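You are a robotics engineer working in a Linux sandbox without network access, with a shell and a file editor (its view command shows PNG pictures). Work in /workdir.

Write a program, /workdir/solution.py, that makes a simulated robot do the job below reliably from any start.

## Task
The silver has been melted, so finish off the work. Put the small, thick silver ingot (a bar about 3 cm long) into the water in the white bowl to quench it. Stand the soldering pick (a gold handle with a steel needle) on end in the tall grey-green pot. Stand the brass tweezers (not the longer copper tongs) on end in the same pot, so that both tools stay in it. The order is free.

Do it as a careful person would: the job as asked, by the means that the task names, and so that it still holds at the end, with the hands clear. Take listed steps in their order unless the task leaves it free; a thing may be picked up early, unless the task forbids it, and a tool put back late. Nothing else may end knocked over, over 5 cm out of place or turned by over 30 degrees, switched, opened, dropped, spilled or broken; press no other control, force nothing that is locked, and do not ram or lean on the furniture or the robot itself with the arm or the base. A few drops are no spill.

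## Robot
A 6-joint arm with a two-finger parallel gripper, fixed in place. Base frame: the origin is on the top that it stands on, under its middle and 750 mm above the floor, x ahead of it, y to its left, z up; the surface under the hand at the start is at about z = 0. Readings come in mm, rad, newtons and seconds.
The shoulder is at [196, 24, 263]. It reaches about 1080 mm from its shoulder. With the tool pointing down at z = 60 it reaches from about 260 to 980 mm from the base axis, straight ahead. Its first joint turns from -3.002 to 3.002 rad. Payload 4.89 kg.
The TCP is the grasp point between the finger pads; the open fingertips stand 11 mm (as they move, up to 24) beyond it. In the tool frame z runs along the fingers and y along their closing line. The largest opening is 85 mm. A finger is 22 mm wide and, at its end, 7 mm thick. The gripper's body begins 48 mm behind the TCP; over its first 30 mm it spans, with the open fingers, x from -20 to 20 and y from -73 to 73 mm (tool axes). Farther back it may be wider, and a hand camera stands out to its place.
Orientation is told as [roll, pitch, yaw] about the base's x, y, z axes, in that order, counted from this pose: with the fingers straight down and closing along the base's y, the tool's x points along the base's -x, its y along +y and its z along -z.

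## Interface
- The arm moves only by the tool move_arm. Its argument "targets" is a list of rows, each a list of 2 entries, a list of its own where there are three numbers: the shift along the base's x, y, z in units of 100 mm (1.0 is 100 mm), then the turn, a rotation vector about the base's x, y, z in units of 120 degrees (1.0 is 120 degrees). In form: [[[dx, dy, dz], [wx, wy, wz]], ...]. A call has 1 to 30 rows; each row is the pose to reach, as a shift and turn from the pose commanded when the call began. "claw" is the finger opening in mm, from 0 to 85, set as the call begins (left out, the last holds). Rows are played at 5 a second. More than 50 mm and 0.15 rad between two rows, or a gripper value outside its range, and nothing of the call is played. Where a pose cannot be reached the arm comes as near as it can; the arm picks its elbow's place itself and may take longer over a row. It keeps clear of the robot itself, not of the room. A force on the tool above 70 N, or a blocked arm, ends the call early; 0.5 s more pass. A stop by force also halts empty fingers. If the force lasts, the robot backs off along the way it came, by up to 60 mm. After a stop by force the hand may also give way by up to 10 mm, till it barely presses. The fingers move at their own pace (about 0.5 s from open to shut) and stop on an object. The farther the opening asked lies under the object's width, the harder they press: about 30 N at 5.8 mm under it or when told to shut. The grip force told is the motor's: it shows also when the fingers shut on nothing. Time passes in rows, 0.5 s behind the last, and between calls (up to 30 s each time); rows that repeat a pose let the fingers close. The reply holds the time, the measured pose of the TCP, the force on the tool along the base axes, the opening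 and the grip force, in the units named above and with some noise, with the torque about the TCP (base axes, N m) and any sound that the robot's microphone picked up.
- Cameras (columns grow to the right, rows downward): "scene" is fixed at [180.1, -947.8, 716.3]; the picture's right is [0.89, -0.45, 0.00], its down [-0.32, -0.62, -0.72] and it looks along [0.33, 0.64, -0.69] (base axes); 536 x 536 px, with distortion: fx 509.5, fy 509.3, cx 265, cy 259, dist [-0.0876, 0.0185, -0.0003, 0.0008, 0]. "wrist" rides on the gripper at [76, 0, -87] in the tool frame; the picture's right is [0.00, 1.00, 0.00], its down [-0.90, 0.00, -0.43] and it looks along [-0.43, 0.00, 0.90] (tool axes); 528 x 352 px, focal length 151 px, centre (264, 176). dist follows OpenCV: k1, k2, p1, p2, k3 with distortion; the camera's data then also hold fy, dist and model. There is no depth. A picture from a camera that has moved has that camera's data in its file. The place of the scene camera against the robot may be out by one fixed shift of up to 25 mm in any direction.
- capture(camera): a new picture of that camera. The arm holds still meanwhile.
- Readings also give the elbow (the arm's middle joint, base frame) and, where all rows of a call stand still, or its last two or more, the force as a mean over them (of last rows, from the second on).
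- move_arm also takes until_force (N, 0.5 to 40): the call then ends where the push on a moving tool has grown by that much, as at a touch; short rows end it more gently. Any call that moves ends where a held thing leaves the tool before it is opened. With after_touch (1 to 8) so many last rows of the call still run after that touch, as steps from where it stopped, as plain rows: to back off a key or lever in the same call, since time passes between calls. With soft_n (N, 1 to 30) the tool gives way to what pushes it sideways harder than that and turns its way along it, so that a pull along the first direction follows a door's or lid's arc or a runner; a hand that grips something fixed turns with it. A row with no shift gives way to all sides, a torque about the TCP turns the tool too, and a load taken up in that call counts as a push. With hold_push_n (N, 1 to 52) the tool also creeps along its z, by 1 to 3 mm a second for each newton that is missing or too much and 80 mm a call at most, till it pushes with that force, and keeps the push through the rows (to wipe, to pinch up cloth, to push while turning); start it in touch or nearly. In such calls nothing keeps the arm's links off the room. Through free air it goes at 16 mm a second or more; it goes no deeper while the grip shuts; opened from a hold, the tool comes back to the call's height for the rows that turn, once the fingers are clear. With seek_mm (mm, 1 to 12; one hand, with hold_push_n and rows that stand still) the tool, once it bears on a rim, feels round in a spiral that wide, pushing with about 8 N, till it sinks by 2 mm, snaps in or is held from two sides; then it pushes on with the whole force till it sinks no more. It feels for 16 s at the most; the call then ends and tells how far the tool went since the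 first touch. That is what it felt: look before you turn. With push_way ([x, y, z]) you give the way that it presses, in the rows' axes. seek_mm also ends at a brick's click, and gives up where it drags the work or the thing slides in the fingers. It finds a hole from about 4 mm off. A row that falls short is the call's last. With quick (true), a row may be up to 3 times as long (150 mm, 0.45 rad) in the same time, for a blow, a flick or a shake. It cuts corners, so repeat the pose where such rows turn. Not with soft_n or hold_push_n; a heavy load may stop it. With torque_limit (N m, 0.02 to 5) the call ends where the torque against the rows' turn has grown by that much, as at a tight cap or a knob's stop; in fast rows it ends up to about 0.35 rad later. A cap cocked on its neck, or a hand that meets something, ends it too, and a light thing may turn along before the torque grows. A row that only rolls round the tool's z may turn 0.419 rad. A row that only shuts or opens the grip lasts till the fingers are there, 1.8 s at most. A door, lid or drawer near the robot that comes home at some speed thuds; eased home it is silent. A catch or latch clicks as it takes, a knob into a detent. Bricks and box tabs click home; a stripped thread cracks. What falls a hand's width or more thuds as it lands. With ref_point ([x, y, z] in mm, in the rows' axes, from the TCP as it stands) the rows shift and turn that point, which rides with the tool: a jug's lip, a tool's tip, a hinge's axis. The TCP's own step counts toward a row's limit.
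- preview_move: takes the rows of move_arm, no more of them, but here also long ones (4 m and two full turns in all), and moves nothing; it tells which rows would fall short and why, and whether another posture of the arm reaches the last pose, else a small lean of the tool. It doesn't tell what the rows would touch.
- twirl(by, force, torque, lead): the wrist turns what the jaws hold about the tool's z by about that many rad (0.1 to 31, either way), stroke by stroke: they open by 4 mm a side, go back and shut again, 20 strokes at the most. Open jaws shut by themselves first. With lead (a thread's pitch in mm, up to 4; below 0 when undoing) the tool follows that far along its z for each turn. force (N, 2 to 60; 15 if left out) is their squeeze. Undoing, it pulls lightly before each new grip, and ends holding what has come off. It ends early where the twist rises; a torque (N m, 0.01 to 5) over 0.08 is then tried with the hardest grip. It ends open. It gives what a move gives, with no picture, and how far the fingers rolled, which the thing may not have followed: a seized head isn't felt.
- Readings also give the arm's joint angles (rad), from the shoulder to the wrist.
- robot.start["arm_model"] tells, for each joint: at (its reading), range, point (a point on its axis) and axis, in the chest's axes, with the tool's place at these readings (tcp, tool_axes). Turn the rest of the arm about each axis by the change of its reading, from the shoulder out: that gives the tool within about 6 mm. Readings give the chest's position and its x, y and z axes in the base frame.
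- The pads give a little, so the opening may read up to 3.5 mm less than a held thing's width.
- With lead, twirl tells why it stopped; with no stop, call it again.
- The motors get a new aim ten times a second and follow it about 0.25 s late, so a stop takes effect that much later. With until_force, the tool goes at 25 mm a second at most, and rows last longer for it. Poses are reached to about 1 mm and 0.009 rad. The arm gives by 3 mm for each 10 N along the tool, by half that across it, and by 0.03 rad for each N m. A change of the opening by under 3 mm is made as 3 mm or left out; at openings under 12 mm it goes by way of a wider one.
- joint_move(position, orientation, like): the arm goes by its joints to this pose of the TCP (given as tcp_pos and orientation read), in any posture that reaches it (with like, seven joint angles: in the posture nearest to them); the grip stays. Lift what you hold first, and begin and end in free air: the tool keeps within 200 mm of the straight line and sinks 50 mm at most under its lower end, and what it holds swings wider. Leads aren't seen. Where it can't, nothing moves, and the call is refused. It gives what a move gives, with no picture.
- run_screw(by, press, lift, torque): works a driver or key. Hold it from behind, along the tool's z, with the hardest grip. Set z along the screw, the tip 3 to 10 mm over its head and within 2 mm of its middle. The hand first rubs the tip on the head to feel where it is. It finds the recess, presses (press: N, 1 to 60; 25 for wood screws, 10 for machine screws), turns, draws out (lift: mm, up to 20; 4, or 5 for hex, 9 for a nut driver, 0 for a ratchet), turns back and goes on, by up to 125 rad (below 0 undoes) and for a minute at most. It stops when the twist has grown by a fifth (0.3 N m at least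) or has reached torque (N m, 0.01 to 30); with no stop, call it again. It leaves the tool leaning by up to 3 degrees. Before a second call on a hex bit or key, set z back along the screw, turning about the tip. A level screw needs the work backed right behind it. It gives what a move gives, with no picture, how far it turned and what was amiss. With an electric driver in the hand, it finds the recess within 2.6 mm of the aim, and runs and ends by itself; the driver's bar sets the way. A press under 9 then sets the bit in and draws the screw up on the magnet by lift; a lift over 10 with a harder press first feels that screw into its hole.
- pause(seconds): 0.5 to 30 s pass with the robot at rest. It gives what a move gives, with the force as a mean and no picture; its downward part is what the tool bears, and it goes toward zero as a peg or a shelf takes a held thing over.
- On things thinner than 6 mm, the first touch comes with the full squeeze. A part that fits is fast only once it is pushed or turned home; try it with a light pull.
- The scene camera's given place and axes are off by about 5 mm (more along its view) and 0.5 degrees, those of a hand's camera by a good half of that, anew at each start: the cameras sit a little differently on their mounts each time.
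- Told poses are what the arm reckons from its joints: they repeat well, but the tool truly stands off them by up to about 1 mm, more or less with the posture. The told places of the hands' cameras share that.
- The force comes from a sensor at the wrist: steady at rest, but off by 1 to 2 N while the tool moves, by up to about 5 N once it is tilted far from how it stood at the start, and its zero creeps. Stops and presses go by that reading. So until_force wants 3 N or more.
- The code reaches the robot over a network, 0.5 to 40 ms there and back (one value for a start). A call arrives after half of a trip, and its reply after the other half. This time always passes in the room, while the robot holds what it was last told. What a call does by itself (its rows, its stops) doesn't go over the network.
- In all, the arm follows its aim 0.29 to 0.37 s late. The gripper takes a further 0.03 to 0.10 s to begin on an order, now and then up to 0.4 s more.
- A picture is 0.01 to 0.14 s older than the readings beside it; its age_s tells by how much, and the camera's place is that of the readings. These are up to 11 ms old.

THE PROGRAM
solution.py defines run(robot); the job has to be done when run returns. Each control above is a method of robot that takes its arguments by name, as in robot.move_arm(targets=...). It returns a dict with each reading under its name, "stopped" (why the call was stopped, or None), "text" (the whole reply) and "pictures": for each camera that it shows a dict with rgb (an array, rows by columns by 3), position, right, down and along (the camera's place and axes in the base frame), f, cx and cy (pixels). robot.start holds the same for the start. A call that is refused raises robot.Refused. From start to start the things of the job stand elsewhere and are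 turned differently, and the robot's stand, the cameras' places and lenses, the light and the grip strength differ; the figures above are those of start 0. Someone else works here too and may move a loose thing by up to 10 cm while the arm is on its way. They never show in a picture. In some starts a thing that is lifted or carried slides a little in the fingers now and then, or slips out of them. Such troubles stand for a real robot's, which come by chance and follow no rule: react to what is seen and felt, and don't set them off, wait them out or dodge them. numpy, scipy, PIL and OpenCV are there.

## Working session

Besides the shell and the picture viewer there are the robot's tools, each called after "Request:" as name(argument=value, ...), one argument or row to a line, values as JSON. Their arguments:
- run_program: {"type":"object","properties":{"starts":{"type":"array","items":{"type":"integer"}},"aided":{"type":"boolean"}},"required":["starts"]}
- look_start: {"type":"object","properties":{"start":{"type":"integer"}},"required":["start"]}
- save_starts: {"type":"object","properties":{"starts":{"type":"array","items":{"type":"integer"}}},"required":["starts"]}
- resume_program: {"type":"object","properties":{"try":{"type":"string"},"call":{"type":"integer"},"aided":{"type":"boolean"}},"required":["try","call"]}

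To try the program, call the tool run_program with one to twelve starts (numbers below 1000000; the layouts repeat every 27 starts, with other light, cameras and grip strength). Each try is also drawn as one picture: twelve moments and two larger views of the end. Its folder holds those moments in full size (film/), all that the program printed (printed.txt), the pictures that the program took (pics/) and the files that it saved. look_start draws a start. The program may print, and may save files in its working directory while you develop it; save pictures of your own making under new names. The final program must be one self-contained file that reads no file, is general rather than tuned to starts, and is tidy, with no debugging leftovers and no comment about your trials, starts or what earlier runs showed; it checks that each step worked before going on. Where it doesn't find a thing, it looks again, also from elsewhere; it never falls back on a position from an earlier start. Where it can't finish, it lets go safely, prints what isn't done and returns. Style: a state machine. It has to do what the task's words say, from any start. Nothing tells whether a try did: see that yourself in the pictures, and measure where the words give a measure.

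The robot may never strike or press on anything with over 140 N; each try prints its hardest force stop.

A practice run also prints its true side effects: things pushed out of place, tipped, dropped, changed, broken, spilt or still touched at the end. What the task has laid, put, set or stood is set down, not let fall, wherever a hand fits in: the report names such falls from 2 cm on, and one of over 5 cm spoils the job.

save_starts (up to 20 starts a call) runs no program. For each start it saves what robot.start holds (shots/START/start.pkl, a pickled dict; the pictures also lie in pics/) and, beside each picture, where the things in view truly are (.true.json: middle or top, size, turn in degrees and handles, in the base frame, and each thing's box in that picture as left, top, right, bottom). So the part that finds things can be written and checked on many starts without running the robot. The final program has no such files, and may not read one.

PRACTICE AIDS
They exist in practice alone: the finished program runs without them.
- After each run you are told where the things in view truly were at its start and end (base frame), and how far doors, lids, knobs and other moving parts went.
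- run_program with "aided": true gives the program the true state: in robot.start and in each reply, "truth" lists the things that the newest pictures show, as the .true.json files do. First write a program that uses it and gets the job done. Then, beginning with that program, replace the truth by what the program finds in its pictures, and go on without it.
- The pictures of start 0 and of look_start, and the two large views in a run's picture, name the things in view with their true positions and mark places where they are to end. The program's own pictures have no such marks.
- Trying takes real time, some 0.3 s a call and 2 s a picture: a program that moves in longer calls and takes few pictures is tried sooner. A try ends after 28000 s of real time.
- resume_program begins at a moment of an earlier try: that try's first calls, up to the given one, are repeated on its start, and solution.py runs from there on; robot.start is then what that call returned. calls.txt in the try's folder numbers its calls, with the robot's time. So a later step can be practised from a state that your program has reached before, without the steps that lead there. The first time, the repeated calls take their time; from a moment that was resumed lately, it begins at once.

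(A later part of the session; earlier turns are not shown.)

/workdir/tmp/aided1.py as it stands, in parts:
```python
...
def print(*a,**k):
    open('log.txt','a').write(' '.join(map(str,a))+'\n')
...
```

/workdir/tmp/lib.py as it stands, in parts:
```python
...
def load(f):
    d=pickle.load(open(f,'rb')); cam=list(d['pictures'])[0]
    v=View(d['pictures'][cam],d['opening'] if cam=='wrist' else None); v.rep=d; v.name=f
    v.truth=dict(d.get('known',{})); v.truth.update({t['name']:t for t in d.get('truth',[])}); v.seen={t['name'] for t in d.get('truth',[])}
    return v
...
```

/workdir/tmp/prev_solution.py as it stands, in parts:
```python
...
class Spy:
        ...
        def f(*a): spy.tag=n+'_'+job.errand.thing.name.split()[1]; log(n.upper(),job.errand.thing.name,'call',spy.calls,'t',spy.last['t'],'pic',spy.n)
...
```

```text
truly, at the end (base frame, mm): quench bowl middle [609.0, -560.0, 23.0], turned 69.0 degrees; soldering pick middle [498.0, -484.0, 82.0], turned -33.0 degrees; brush pot middle [487.0, -468.0, 43.0], turned -24.0 degrees; brass tweezers middle [494.0, -471.0, 63.0], turned 141.0 degrees; torch igniter button middle [575.0, -365.0, 147.0], slid to -0.0 (shut 0.0, open 5.0); torch gas knob middle [600.0, -365.0, 125.0], turned to 0.0 degrees (shut 0.0, open 120.0); brass tweezers arm middle [490.0, -473.0, 60.0], turned to -0.0 degrees (shut 0.0, open 4.0); butane blowtorch middle [559.0, -365.0, 72.0], turned 0.0 degrees; silver star plate middle [385.0, -480.0, 0.0], turned 0.0 degrees; narrow silver ring middle [680.0, -435.0, 7.0], turned 0.0 degrees; wide silver ring middle [680.0, -390.0, 10.0], turned 0.0 degrees; silver star plate middle [356.0, -486.0, 0.0], turned 0.0 degrees; lilac case lid middle [403.0, -222.0, 72.0], turned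 to -0.0 degrees (shut 0.0, open 105.0); blackened silver ring middle [712.0, -440.0, 8.0], turned 0.0 degrees; charcoal block middle [480.0, -640.0, 10.0], turned 0.0 degrees; silver star plate middle [324.0, -464.0, 0.0], turned 0.0 degrees
truly, parts that move: torch igniter button slides from 0 (shut) to 5 (open) mm: -0 at the start, -0 to -0 on the way, -0 at the end; torch gas knob turns from 0 (shut) to 120 (open) degrees: 0 at the start, 0 to 0 on the way, 0 at the end; brass tweezers arm turns from 0 (shut) to 4 (open) degrees: -0 at the start, -0 to 0.2 on the way, -0 at the end; third hand swivel turns from -80 (shut) to 80 (open) degrees: 0 at the start, 0 to 0 on the way, 0 at the end; third hand arm turns from -25 (shut) to 50 (open) degrees: 0 at the start, 0 to 0 on the way, 0 at the end; lilac case lid turns from 0 (shut) to 105 (open) degrees: -0 at the start, -0 to -0 on the way, -0 at the end; third hand jaw turns from 0 (shut) to 10 (open) degrees: -0 at the start, -0 to -0 on the way, -0 at the end; first silver bezel strip bend turns from 0 (shut) to 80 (open) degrees: 0 at the start, 0 to 0 on the way, 0 at the end

start 223: the program ran to its end; ended at 243 s after 188 calls; force stops 0; side effects: none; picture: runs/027_start223/film.png
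truly, at the start (base frame, mm): silver ingot middle [480.0, -640.0, 26.0], turned 0.0 degrees; quench bowl middle [648.0, -563.0, 23.0], turned 20.0 degrees; soldering pick middle [323.0, -516.0, 4.0], turned 133.0 degrees; brush pot middle [456.0, -416.0, 43.0], turned 170.0 degrees; brass tweezers middle [279.0, -510.0, 5.0], turned 136.0 degrees; torch igniter button middle [575.0, -365.0, 147.0], slid to -0.0 (shut 0.0, open 5.0); torch gas knob middle [600.0, -365.0, 125.0], turned to 0.0 degrees (shut 0.0, open 120.0); lilac case lid middle [403.0, -222.0, 72.0], turned to -0.0 degrees (shut 0.0, open 105.0); butane blowtorch middle [559.0, -365.0, 72.0], turned 0.0 degrees; lilac case middle [403.0, -222.0, 34.0], turned 0.0 degrees; butane can middle [700.0, -180.0, 83.0], turned 0.0 degrees; steel heat shield middle [255.0, -239.0, 35.0], turned 0.0 degrees; third hand swivel middle [229.0, -340.0, 68.0], turned to 0.0 degrees (shut -80.0, open 80.0); wide silver ring middle [680.0, -390.0, 10.0], turned 0.0 degrees; narrow silver ring middle [680.0, -435.0, 7.0], turned 0.0 degrees; third hand arm middle [199.0, -360.0, 69.0], turned to 0.0 degrees (shut -25.0, open 50.0)
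truly, at the end (base frame, mm): quench bowl middle [648.0, -563.0, 23.0], turned 20.0 degrees; soldering pick middle [476.0, -412.0, 84.0], turned -20.0 degrees; brush pot middle [456.0, -416.0, 43.0], turned 170.0 degrees; brass tweezers middle [463.0, -417.0, 64.0], turned 176.0 degrees; torch igniter button middle [575.0, -365.0, 147.0], slid to -0.0 (shut 0.0, open 5.0); torch gas knob middle [600.0, -365.0, 125.0], turned to 0.0 degrees (shut 0.0, open 120.0); brass tweezers arm middle [462.0, -421.0, 60.0], turned to -0.0 degrees (shut 0.0, open 4.0); butane blowtorch middle [559.0, -365.0, 72.0], turned 0.0 degrees; lilac case lid middle [403.0, -222.0, 72.0], turned to -0.0 degrees (shut 0.0, open 105.0); silver star plate middle [385.0, -480.0, 0.0], turned 0.0 degrees; lilac case middle [403.0, -222.0, 34.0], turned 0.0 degrees; silver star plate middle [356.0, -486.0, 0.0], turned 0.0 degrees; silver star plate middle [324.0, -464.0, 0.0], turned 0.0 degrees; wide silver ring middle [680.0, -390.0, 10.0], turned 0.0 degrees; narrow silver ring middle [680.0, -435.0, 7.0], turned 0.0 degrees; third hand swivel middle [229.0, -340.0, 68.0], turned to 0.0 degrees (shut -80.0, open 80.0)
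truly, parts that move: torch igniter button slides from 0 (shut) to 5 (open) mm: -0 at the start, -0 to -0 on the way, -0 at the end; torch gas knob turns from 0 (shut) to 120 (open) degrees: 0 at the start, 0 to 0 on the way, 0 at the end; lilac case lid turns from 0 (shut) to 105 (open) degrees: -0 at the start, -0 to -0 on the way, -0 at the end; third hand swivel turns from -80 (shut) to 80 (open) degrees: 0 at the start, 0 to 0 on the way, 0 at the end; third hand arm turns from -25 (shut) to 50 (open) degrees: 0 at the start, 0 to 0 on the way, 0 at the end; brass tweezers arm turns from 0 (shut) to 4 (open) degrees: -0 at the start, -0 to -0 on the way, -0 at the end; third hand jaw turns from 0 (shut) to 10 (open) degrees: -0 at the start, -0 to -0 on the way, -0 at the end; first silver bezel strip bend turns from 0 (shut) to 80 (open) degrees: 0 at the start, 0 to 0 on the way, 0 at the end
```

```bash
cd /workdir && cmp solution.py tmp/checkpoint3.py && echo same && ls runs | tail -15 && ls runs/027_start212 runs/027_start212/pics runs/027_start212/film && cat runs/027_start212/printed.txt
```

```text
same
025_start140
025_start141
026_start140
027_start212
027_start213
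027_start214
027_start215
027_start216
027_start217
027_start218
027_start219
027_start220
027_start221
027_start222
027_start223
runs/027_start212:
calls.txt
film
film.png
pics
printed.txt
solution.py

runs/027_start212/film:
00_0s.png
01_18s.png
02_44s.png
03_56s.png
04_73s.png
05_90s.png
06_107s.png
07_135s.png
08_160s.png
09_178s.png
10_214s.png
11_242s.png

runs/027_start212/pics:
000_scene.json
000_scene.png
000_wrist.json
000_wrist.png
007_wrist.json
007_wrist.png
009_wrist.json
009_wrist.png
011_wrist.json
011_wrist.png
016_wrist.json
016_wrist.png
019_wrist.json
019_wrist.png
021_wrist.json
021_wrist.png
026_wrist.json
026_wrist.png
028_wrist.json
028_wrist.png
030_wrist.json
030_wrist.png
036_wrist.json
036_wrist.png
038_wrist.json
038_wrist.png
041_wrist.json
041_wrist.png
048_wrist.json
048_wrist.png
050_wrist.json
050_wrist.png
052_wrist.json
052_wrist.png
060_wrist.json
060_wrist.png
074_wrist.json
074_wrist.png
089_wrist.json
089_wrist.png
091_wrist.json
091_wrist.png
094_wrist.json
094_wrist.png
101_wrist.json
101_wrist.png
103_wrist.json
103_wrist.png
105_wrist.json
105_wrist.png
112_wrist.json
112_wrist.png
114_wrist.json
114_wrist.png
117_wrist.json
117_wrist.png
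124_wrist.json
124_wrist.png
138_wrist.json
138_wrist.png
141_wrist.json
141_wrist.png
153_wrist.json
153_wrist.png
155_wrist.json
155_wrist.png
157_wrist.json
157_wrist.png
163_wrist.json
163_wrist.png
165_wrist.json
165_wrist.png
167_wrist.json
167_wrist.png
175_wrist.json
175_wrist.png
195_wrist.json
195_wrist.png
198_wrist.json
198_wrist.png
209_wrist.json
209_wrist.png
211_wrist.json
211_wrist.png
213_wrist.json
213_wrist.png
```

```bash
cd /workdir && cat runs/027_start212/calls.txt | cut -c1-140 | sed -n 1,110p
```

```text
1 7.0 s preview_move
2 8.1 s preview_move
3 12.6 s move_arm
4 14.1 s move_arm
5 14.1 s capture
6 15.4 s move_arm
7 15.4 s capture
8 16.9 s move_arm
9 16.9 s capture
10 18.3 s preview_move
11 18.8 s preview_move
12 23.1 s move_arm
13 23.1 s capture
14 24.4 s move_arm
15 24.4 s capture
16 25.9 s move_arm
17 25.9 s capture
18 27.6 s preview_move
19 28.0 s preview_move
20 32.3 s move_arm
21 32.3 s capture
22 33.6 s move_arm
23 33.6 s capture
24 35.1 s move_arm
25 35.1 s capture
26 44.5 s preview_move
27 44.6 s preview_move
28 46.5 s move_arm
29 47.7 s move_arm
30 47.7 s capture
31 49.0 s move_arm
32 49.0 s capture
33 50.5 s move_arm
34 50.5 s capture
35 53.1 s preview_move
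36 53.3 s preview_move
37 54.4 s move_arm
38 56.2 s move_arm
39 57.3 s move_arm
40 57.3 s capture
41 58.6 s move_arm
42 58.6 s capture
43 60.1 s move_arm
44 60.1 s capture
45 61.3 s preview_move
46 61.5 s preview_move
47 62.5 s move_arm
48 68.2 s move_arm
49 69.9 s move_arm
50 69.9 s capture
51 71.1 s move_arm
52 73.2 s move_arm
53 74.7 s move_arm
54 75.7 s move_arm
55 77.4 s move_arm
56 78.9 s move_arm
57 79.0 s preview_move
58 79.2 s preview_move
59 80.3 s move_arm
60 82.1 s move_arm
61 83.2 s move_arm
62 83.2 s capture
63 84.4 s move_arm
64 87.2 s move_arm
65 89.1 s move_arm
66 90.2 s move_arm
67 91.9 s move_arm
68 93.6 s move_arm
69 94.0 s preview_move
70 94.2 s preview_move
71 95.8 s move_arm
72 97.8 s move_arm
73 98.8 s move_arm
74 98.9 s capture
75 100.2 s move_arm
76 100.2 s capture
77 101.7 s move_arm
78 101.7 s capture
79 103.3 s preview_move
80 103.5 s preview_move
81 104.5 s move_arm
82 106.2 s move_arm
83 107.3 s move_arm
84 107.3 s capture
85 108.6 s move_arm
86 108.6 s capture
87 110.1 s move_arm
88 110.1 s capture
89 119.5 s preview_move
90 119.7 s preview_move
91 120.8 s move_arm
92 122.3 s move_arm
93 123.4 s move_arm
94 123.4 s capture
95 124.7 s move_arm
96 124.7 s capture
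97 126.2 s move_arm
98 126.2 s capture
99 131.5 s preview_move
100 131.7 s preview_move
101 132.8 s move_arm
102 135.2 s move_arm
103 136.9 s move_arm
104 136.9 s capture
105 138.5 s move_arm
106 140.7 s move_arm
107 142.6 s move_arm
108 143.6 s move_arm
109 145.3 s move_arm
110 147.0 s move_arm
```

View /workdir/runs/027_start212/film.png

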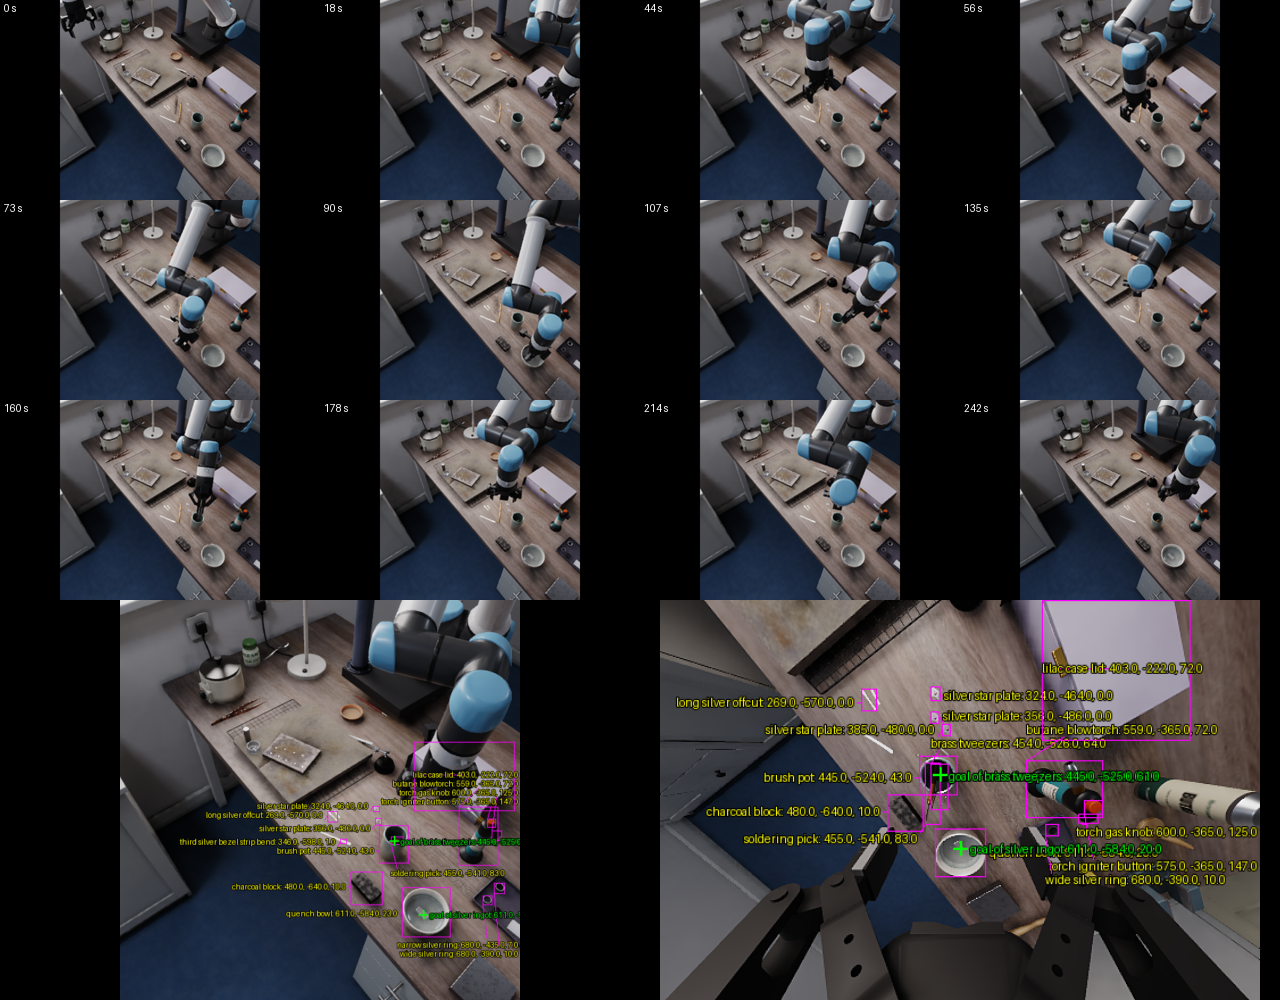

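```bash
cd /workdir && ls shots | sort -n | tr '\n' ' '; echo; cat tmp/endview.py | head -60; cat runs/027_start212/pics/213_wrist.json; ls shots/0 shots/0/pics; python3 -c "
from PIL import Image
print(Image.open('runs/027_start212/film/11_242s.png').size)"
```

```text
0 1 2 3 4 5 6 7 8 9 10 11 12 13 14 15 16 17 18 19 20 21 22 23 24 25 26 27 28 29 30 31 32 33 34 35 36 37 38 39 
exec(open('/workdir/tmp/lib.py').read())
ims=[]
for d in sys.argv[1:]:
    def last(tag): return sorted(glob.glob(d+f'/c*{tag}.pkl'),key=lambda f:int(os.path.basename(f)[1:].split('_')[0]))[-3:]
    for tag,z,size in (('check_ingot',20,190),('check_pick',85,190)):
        if not last(tag): continue
        v=load(last(tag)[0]); g=Grid(spot(v.eye),0,size,size,1.2); ims.append(label(bgr(v.sample(g.places(z))[0])[::-1].copy(),d[9:]))
montage(ims,min(8,len(ims)))
{"position": [422.2, -471.9, 325.0], "right": [0.5225, 0.8527, -0.0008], "down": [0.813, -0.498, 0.3017], "along": [0.2568, -0.1582, -0.9534], "f": 151.4, "cx": 264.0, "cy": 176.0, "age_s": 0.05}shots/0:
pics
start.pkl

shots/0/pics:
000_scene.json
000_scene.png
000_scene.true.json
000_wrist.json
000_wrist.png
000_wrist.true.json
(640, 400)
```

Request:
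save_starts(
  starts=[212,213,214,215,216,217,218,219,220,221,222,223],
)

```text
shots/212: start.pkl, pics/000_scene.true.json, pics/000_wrist.true.json
shots/213: start.pkl, pics/000_scene.true.json, pics/000_wrist.true.json
shots/214: start.pkl, pics/000_scene.true.json, pics/000_wrist.true.json
shots/215: start.pkl, pics/000_scene.true.json, pics/000_wrist.true.json
shots/216: start.pkl, pics/000_scene.true.json, pics/000_wrist.true.json
shots/217: start.pkl, pics/000_scene.true.json, pics/000_wrist.true.json
shots/218: start.pkl, pics/000_scene.true.json, pics/000_wrist.true.json
shots/219: start.pkl, pics/000_scene.true.json, pics/000_wrist.true.json
shots/220: start.pkl, pics/000_scene.true.json, pics/000_wrist.true.json
shots/221: start.pkl, pics/000_scene.true.json, pics/000_wrist.true.json
shots/222: start.pkl, pics/000_scene.true.json, pics/000_wrist.true.json
shots/223: start.pkl, pics/000_scene.true.json, pics/000_wrist.true.json
```

```bash
cd /workdir && python3 -c "
import json
d=json.load(open('shots/212/pics/000_scene.true.json'))
print(type(d)); print(json.dumps(d)[:900])"
cat > tmp/finalview.py <<'EOF'
import sys, glob, json, numpy as np, cv2
def things(s):
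    out={}
    for c in ('scene','wrist'):
        d=json.load(open(f'/workdir/shots/{s}/pics/000_{c}.true.json'))
        for t in (d if isinstance(d,list) else d.get('things',[])):
            out[t['name']]=t
    return out
def mid(t):
    for k in ('middle','centre','center','top'):
        if k in t: return np.array(t[k],float)
def crop(f,p,half,size=200):
    j=json.load(open(f[:-4]+'.json')); im=cv2.imread(f)
    d=p-np.array(j['position']); z=d@j['along']
    u=j['cx']+j['f']*(d@j['right'])/z; v=j['cy']+j['f']*(d@j['down'])/z
    r=j['f']*half/z; k=size/(2*r)
    M=np.array([[k,0,size/2-k*u],[0,k,size/2-k*v]])
    return cv2.warpAffine(im,M,(size,size),flags=cv2.INTER_CUBIC)
rows=[]
for d in sys.argv[1:]:
    s=int(d.split('start')[-1]); T=things(s)
    pics=sorted(glob.glob(d+'/pics/*_wrist.png'))
    bowl=mid(T['quench bowl']); pot=mid(T['brush pot'])
    eye=lambda f:np.array(json.load(open(f[:-4]+'.json'))['position'])
    # the check scan over the bowl: the first three pictures after the carry picture
    ims=[crop(pics[19],bowl,75),crop(pics[-1],bowl,75),crop(pics[-2],pot+[0,0,45],85)]
    im=np.hstack(ims); cv2.putText(im,str(s),(3,16),0,0.6,(0,255,255),2); rows.append(im)
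while len(rows)%2: rows.append(rows[0]*0)
cv2.imwrite('/workdir/tmp/finalview.png',np.vstack([np.hstack(rows[i:i+2]) for i in range(0,len(rows),2)]))
EOF
python3 tmp/finalview.py runs/027_start2*
```

```text
<class 'dict'>
{"time_s": 0.0, "things": [{"name": "silver ingot", "centre": [480.0, -640.0, 26.0], "size": [30.0, 14.0, 12.0], "yaw": 0.0, "tilt": 0, "foot_top_z": [20.0, 32.0], "box": [322, 373, 339, 391]}, {"name": "quench bowl", "centre": [611.0, -584.0, 23.0], "size": [104.0, 101.0, 46.0], "yaw": -17.0, "tilt": 0, "foot_top_z": [0.0, 46.0], "box": [378, 385, 442, 451]}, {"name": "soldering pick", "centre": [323.0, -516.0, 4.0], "size": [166.0, 8.0, 8.0], "yaw": 133.0, "tilt": 0, "foot_top_z": [0.0, 8.0], "box": [316, 260, 327, 330]}, {"name": "brush pot", "centre": [445.0, -524.0, 43.0], "size": [58.0, 58.0, 85.0], "yaw": -35.0, "tilt": 1, "foot_top_z": [0.0, 86.0], "box": [347, 302, 387, 352]}, {"name": "brass tweezers", "centre": [279.0, -510.0, 5.0], "size": [134.0, 6.0, 10.0], "yaw": 136.0, "tilt": 0, "foot_top_z": [0.0, 10.0], "box": [307, 250, 314, 305]}, {"name": "steel stake", "centre": [-
```

View /workdir/tmp/finalview.png

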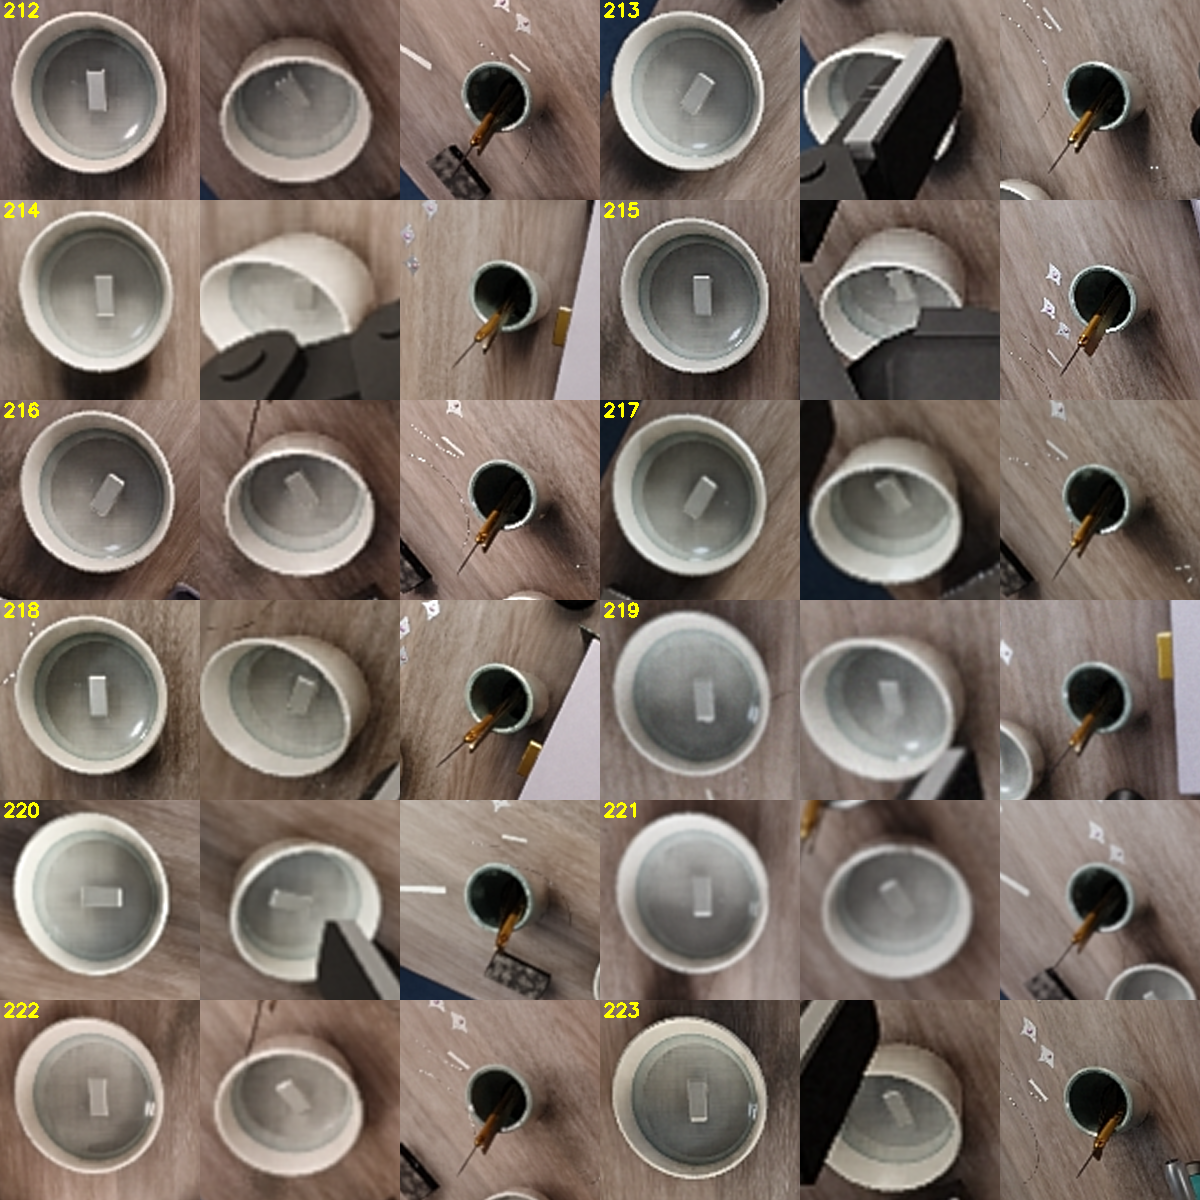

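```bash
cd /workdir && for d in runs/027_start2*; do echo $d $(tail -1 $d/calls.txt) captures $(grep -c capture $d/calls.txt) previews $(grep -c preview $d/calls.txt) printed: $(cat $d/printed.txt); done; python3 - <<'EOF'
import glob,json
for f in sorted(glob.glob('/workdir/runs/027_start217/pics/*_wrist.json')):
    j=json.load(open(f)); print(f[-14:-11],[round(x) for x in j['position']],end='; ')
EOF
```

```text
runs/027_start212 185 241.8 s move_arm captures 41 previews 39 printed:
runs/027_start213 187 244.6 s move_arm captures 41 previews 41 printed:
runs/027_start214 183 237.3 s move_arm captures 41 previews 37 printed:
runs/027_start215 187 244.3 s move_arm captures 41 previews 40 printed:
runs/027_start216 189 250.3 s move_arm captures 41 previews 43 printed:
runs/027_start217 204 284.9 s move_arm captures 47 previews 41 printed:
runs/027_start218 183 239.2 s move_arm captures 41 previews 36 printed:
runs/027_start219 184 234.8 s move_arm captures 41 previews 38 printed:
runs/027_start220 190 256.3 s move_arm captures 41 previews 43 printed:
runs/027_start221 183 232.6 s move_arm captures 41 previews 37 printed:
runs/027_start222 186 241.2 s move_arm captures 41 previews 40 printed:
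runs/027_start223 188 243.1 s move_arm captures 41 previews 42 printed:
000 [-109, -560, 452]; 007 [587, -486, 360]; 009 [544, -470, 361]; 011 [573, -528, 360]; 016 [424, -426, 360]; 019 [458, -398, 360]; 021 [395, -392, 360]; 026 [456, -597, 361]; 028 [464, -642, 360]; 030 [500, -588, 360]; 036 [650, -627, 285]; 038 [659, -670, 285]; 041 [695, -618, 286]; 048 [479, -642, 285]; 050 [486, -684, 286]; 052 [522, -634, 286]; 060 [401, -640, 166]; 074 [574, -629, 173]; 089 [650, -626, 286]; 091 [624, -590, 285]; 093 [613, -652, 286]; 100 [492, -475, 286]; 102 [466, -438, 285]; 105 [454, -501, 286]; 112 [286, -520, 286]; 114 [260, -484, 285]; 117 [248, -546, 285]; 124 [488, -540, 285]; 126 [462, -503, 285]; 128 [451, -566, 285]; 137 [284, -518, 286]; 139 [254, -551, 285]; 141 [317, -547, 285]; 148 [301, -537, 181]; 162 [407, -390, 246]; 165 [404, -390, 203]; 176 [514, -449, 325]; 178 [545, -416, 325]; 180 [483, -417, 325]; 186 [323, -519, 285]; 188 [355, -487, 285]; 190 [292, -488, 286]; 198 [315, -508, 180]; 216 [380, -417, 236]; 219 [378, -414, 193]; 230 [509, -444, 326]; 232 [531, -404, 325]; 234 [470, -420, 326]; 
```

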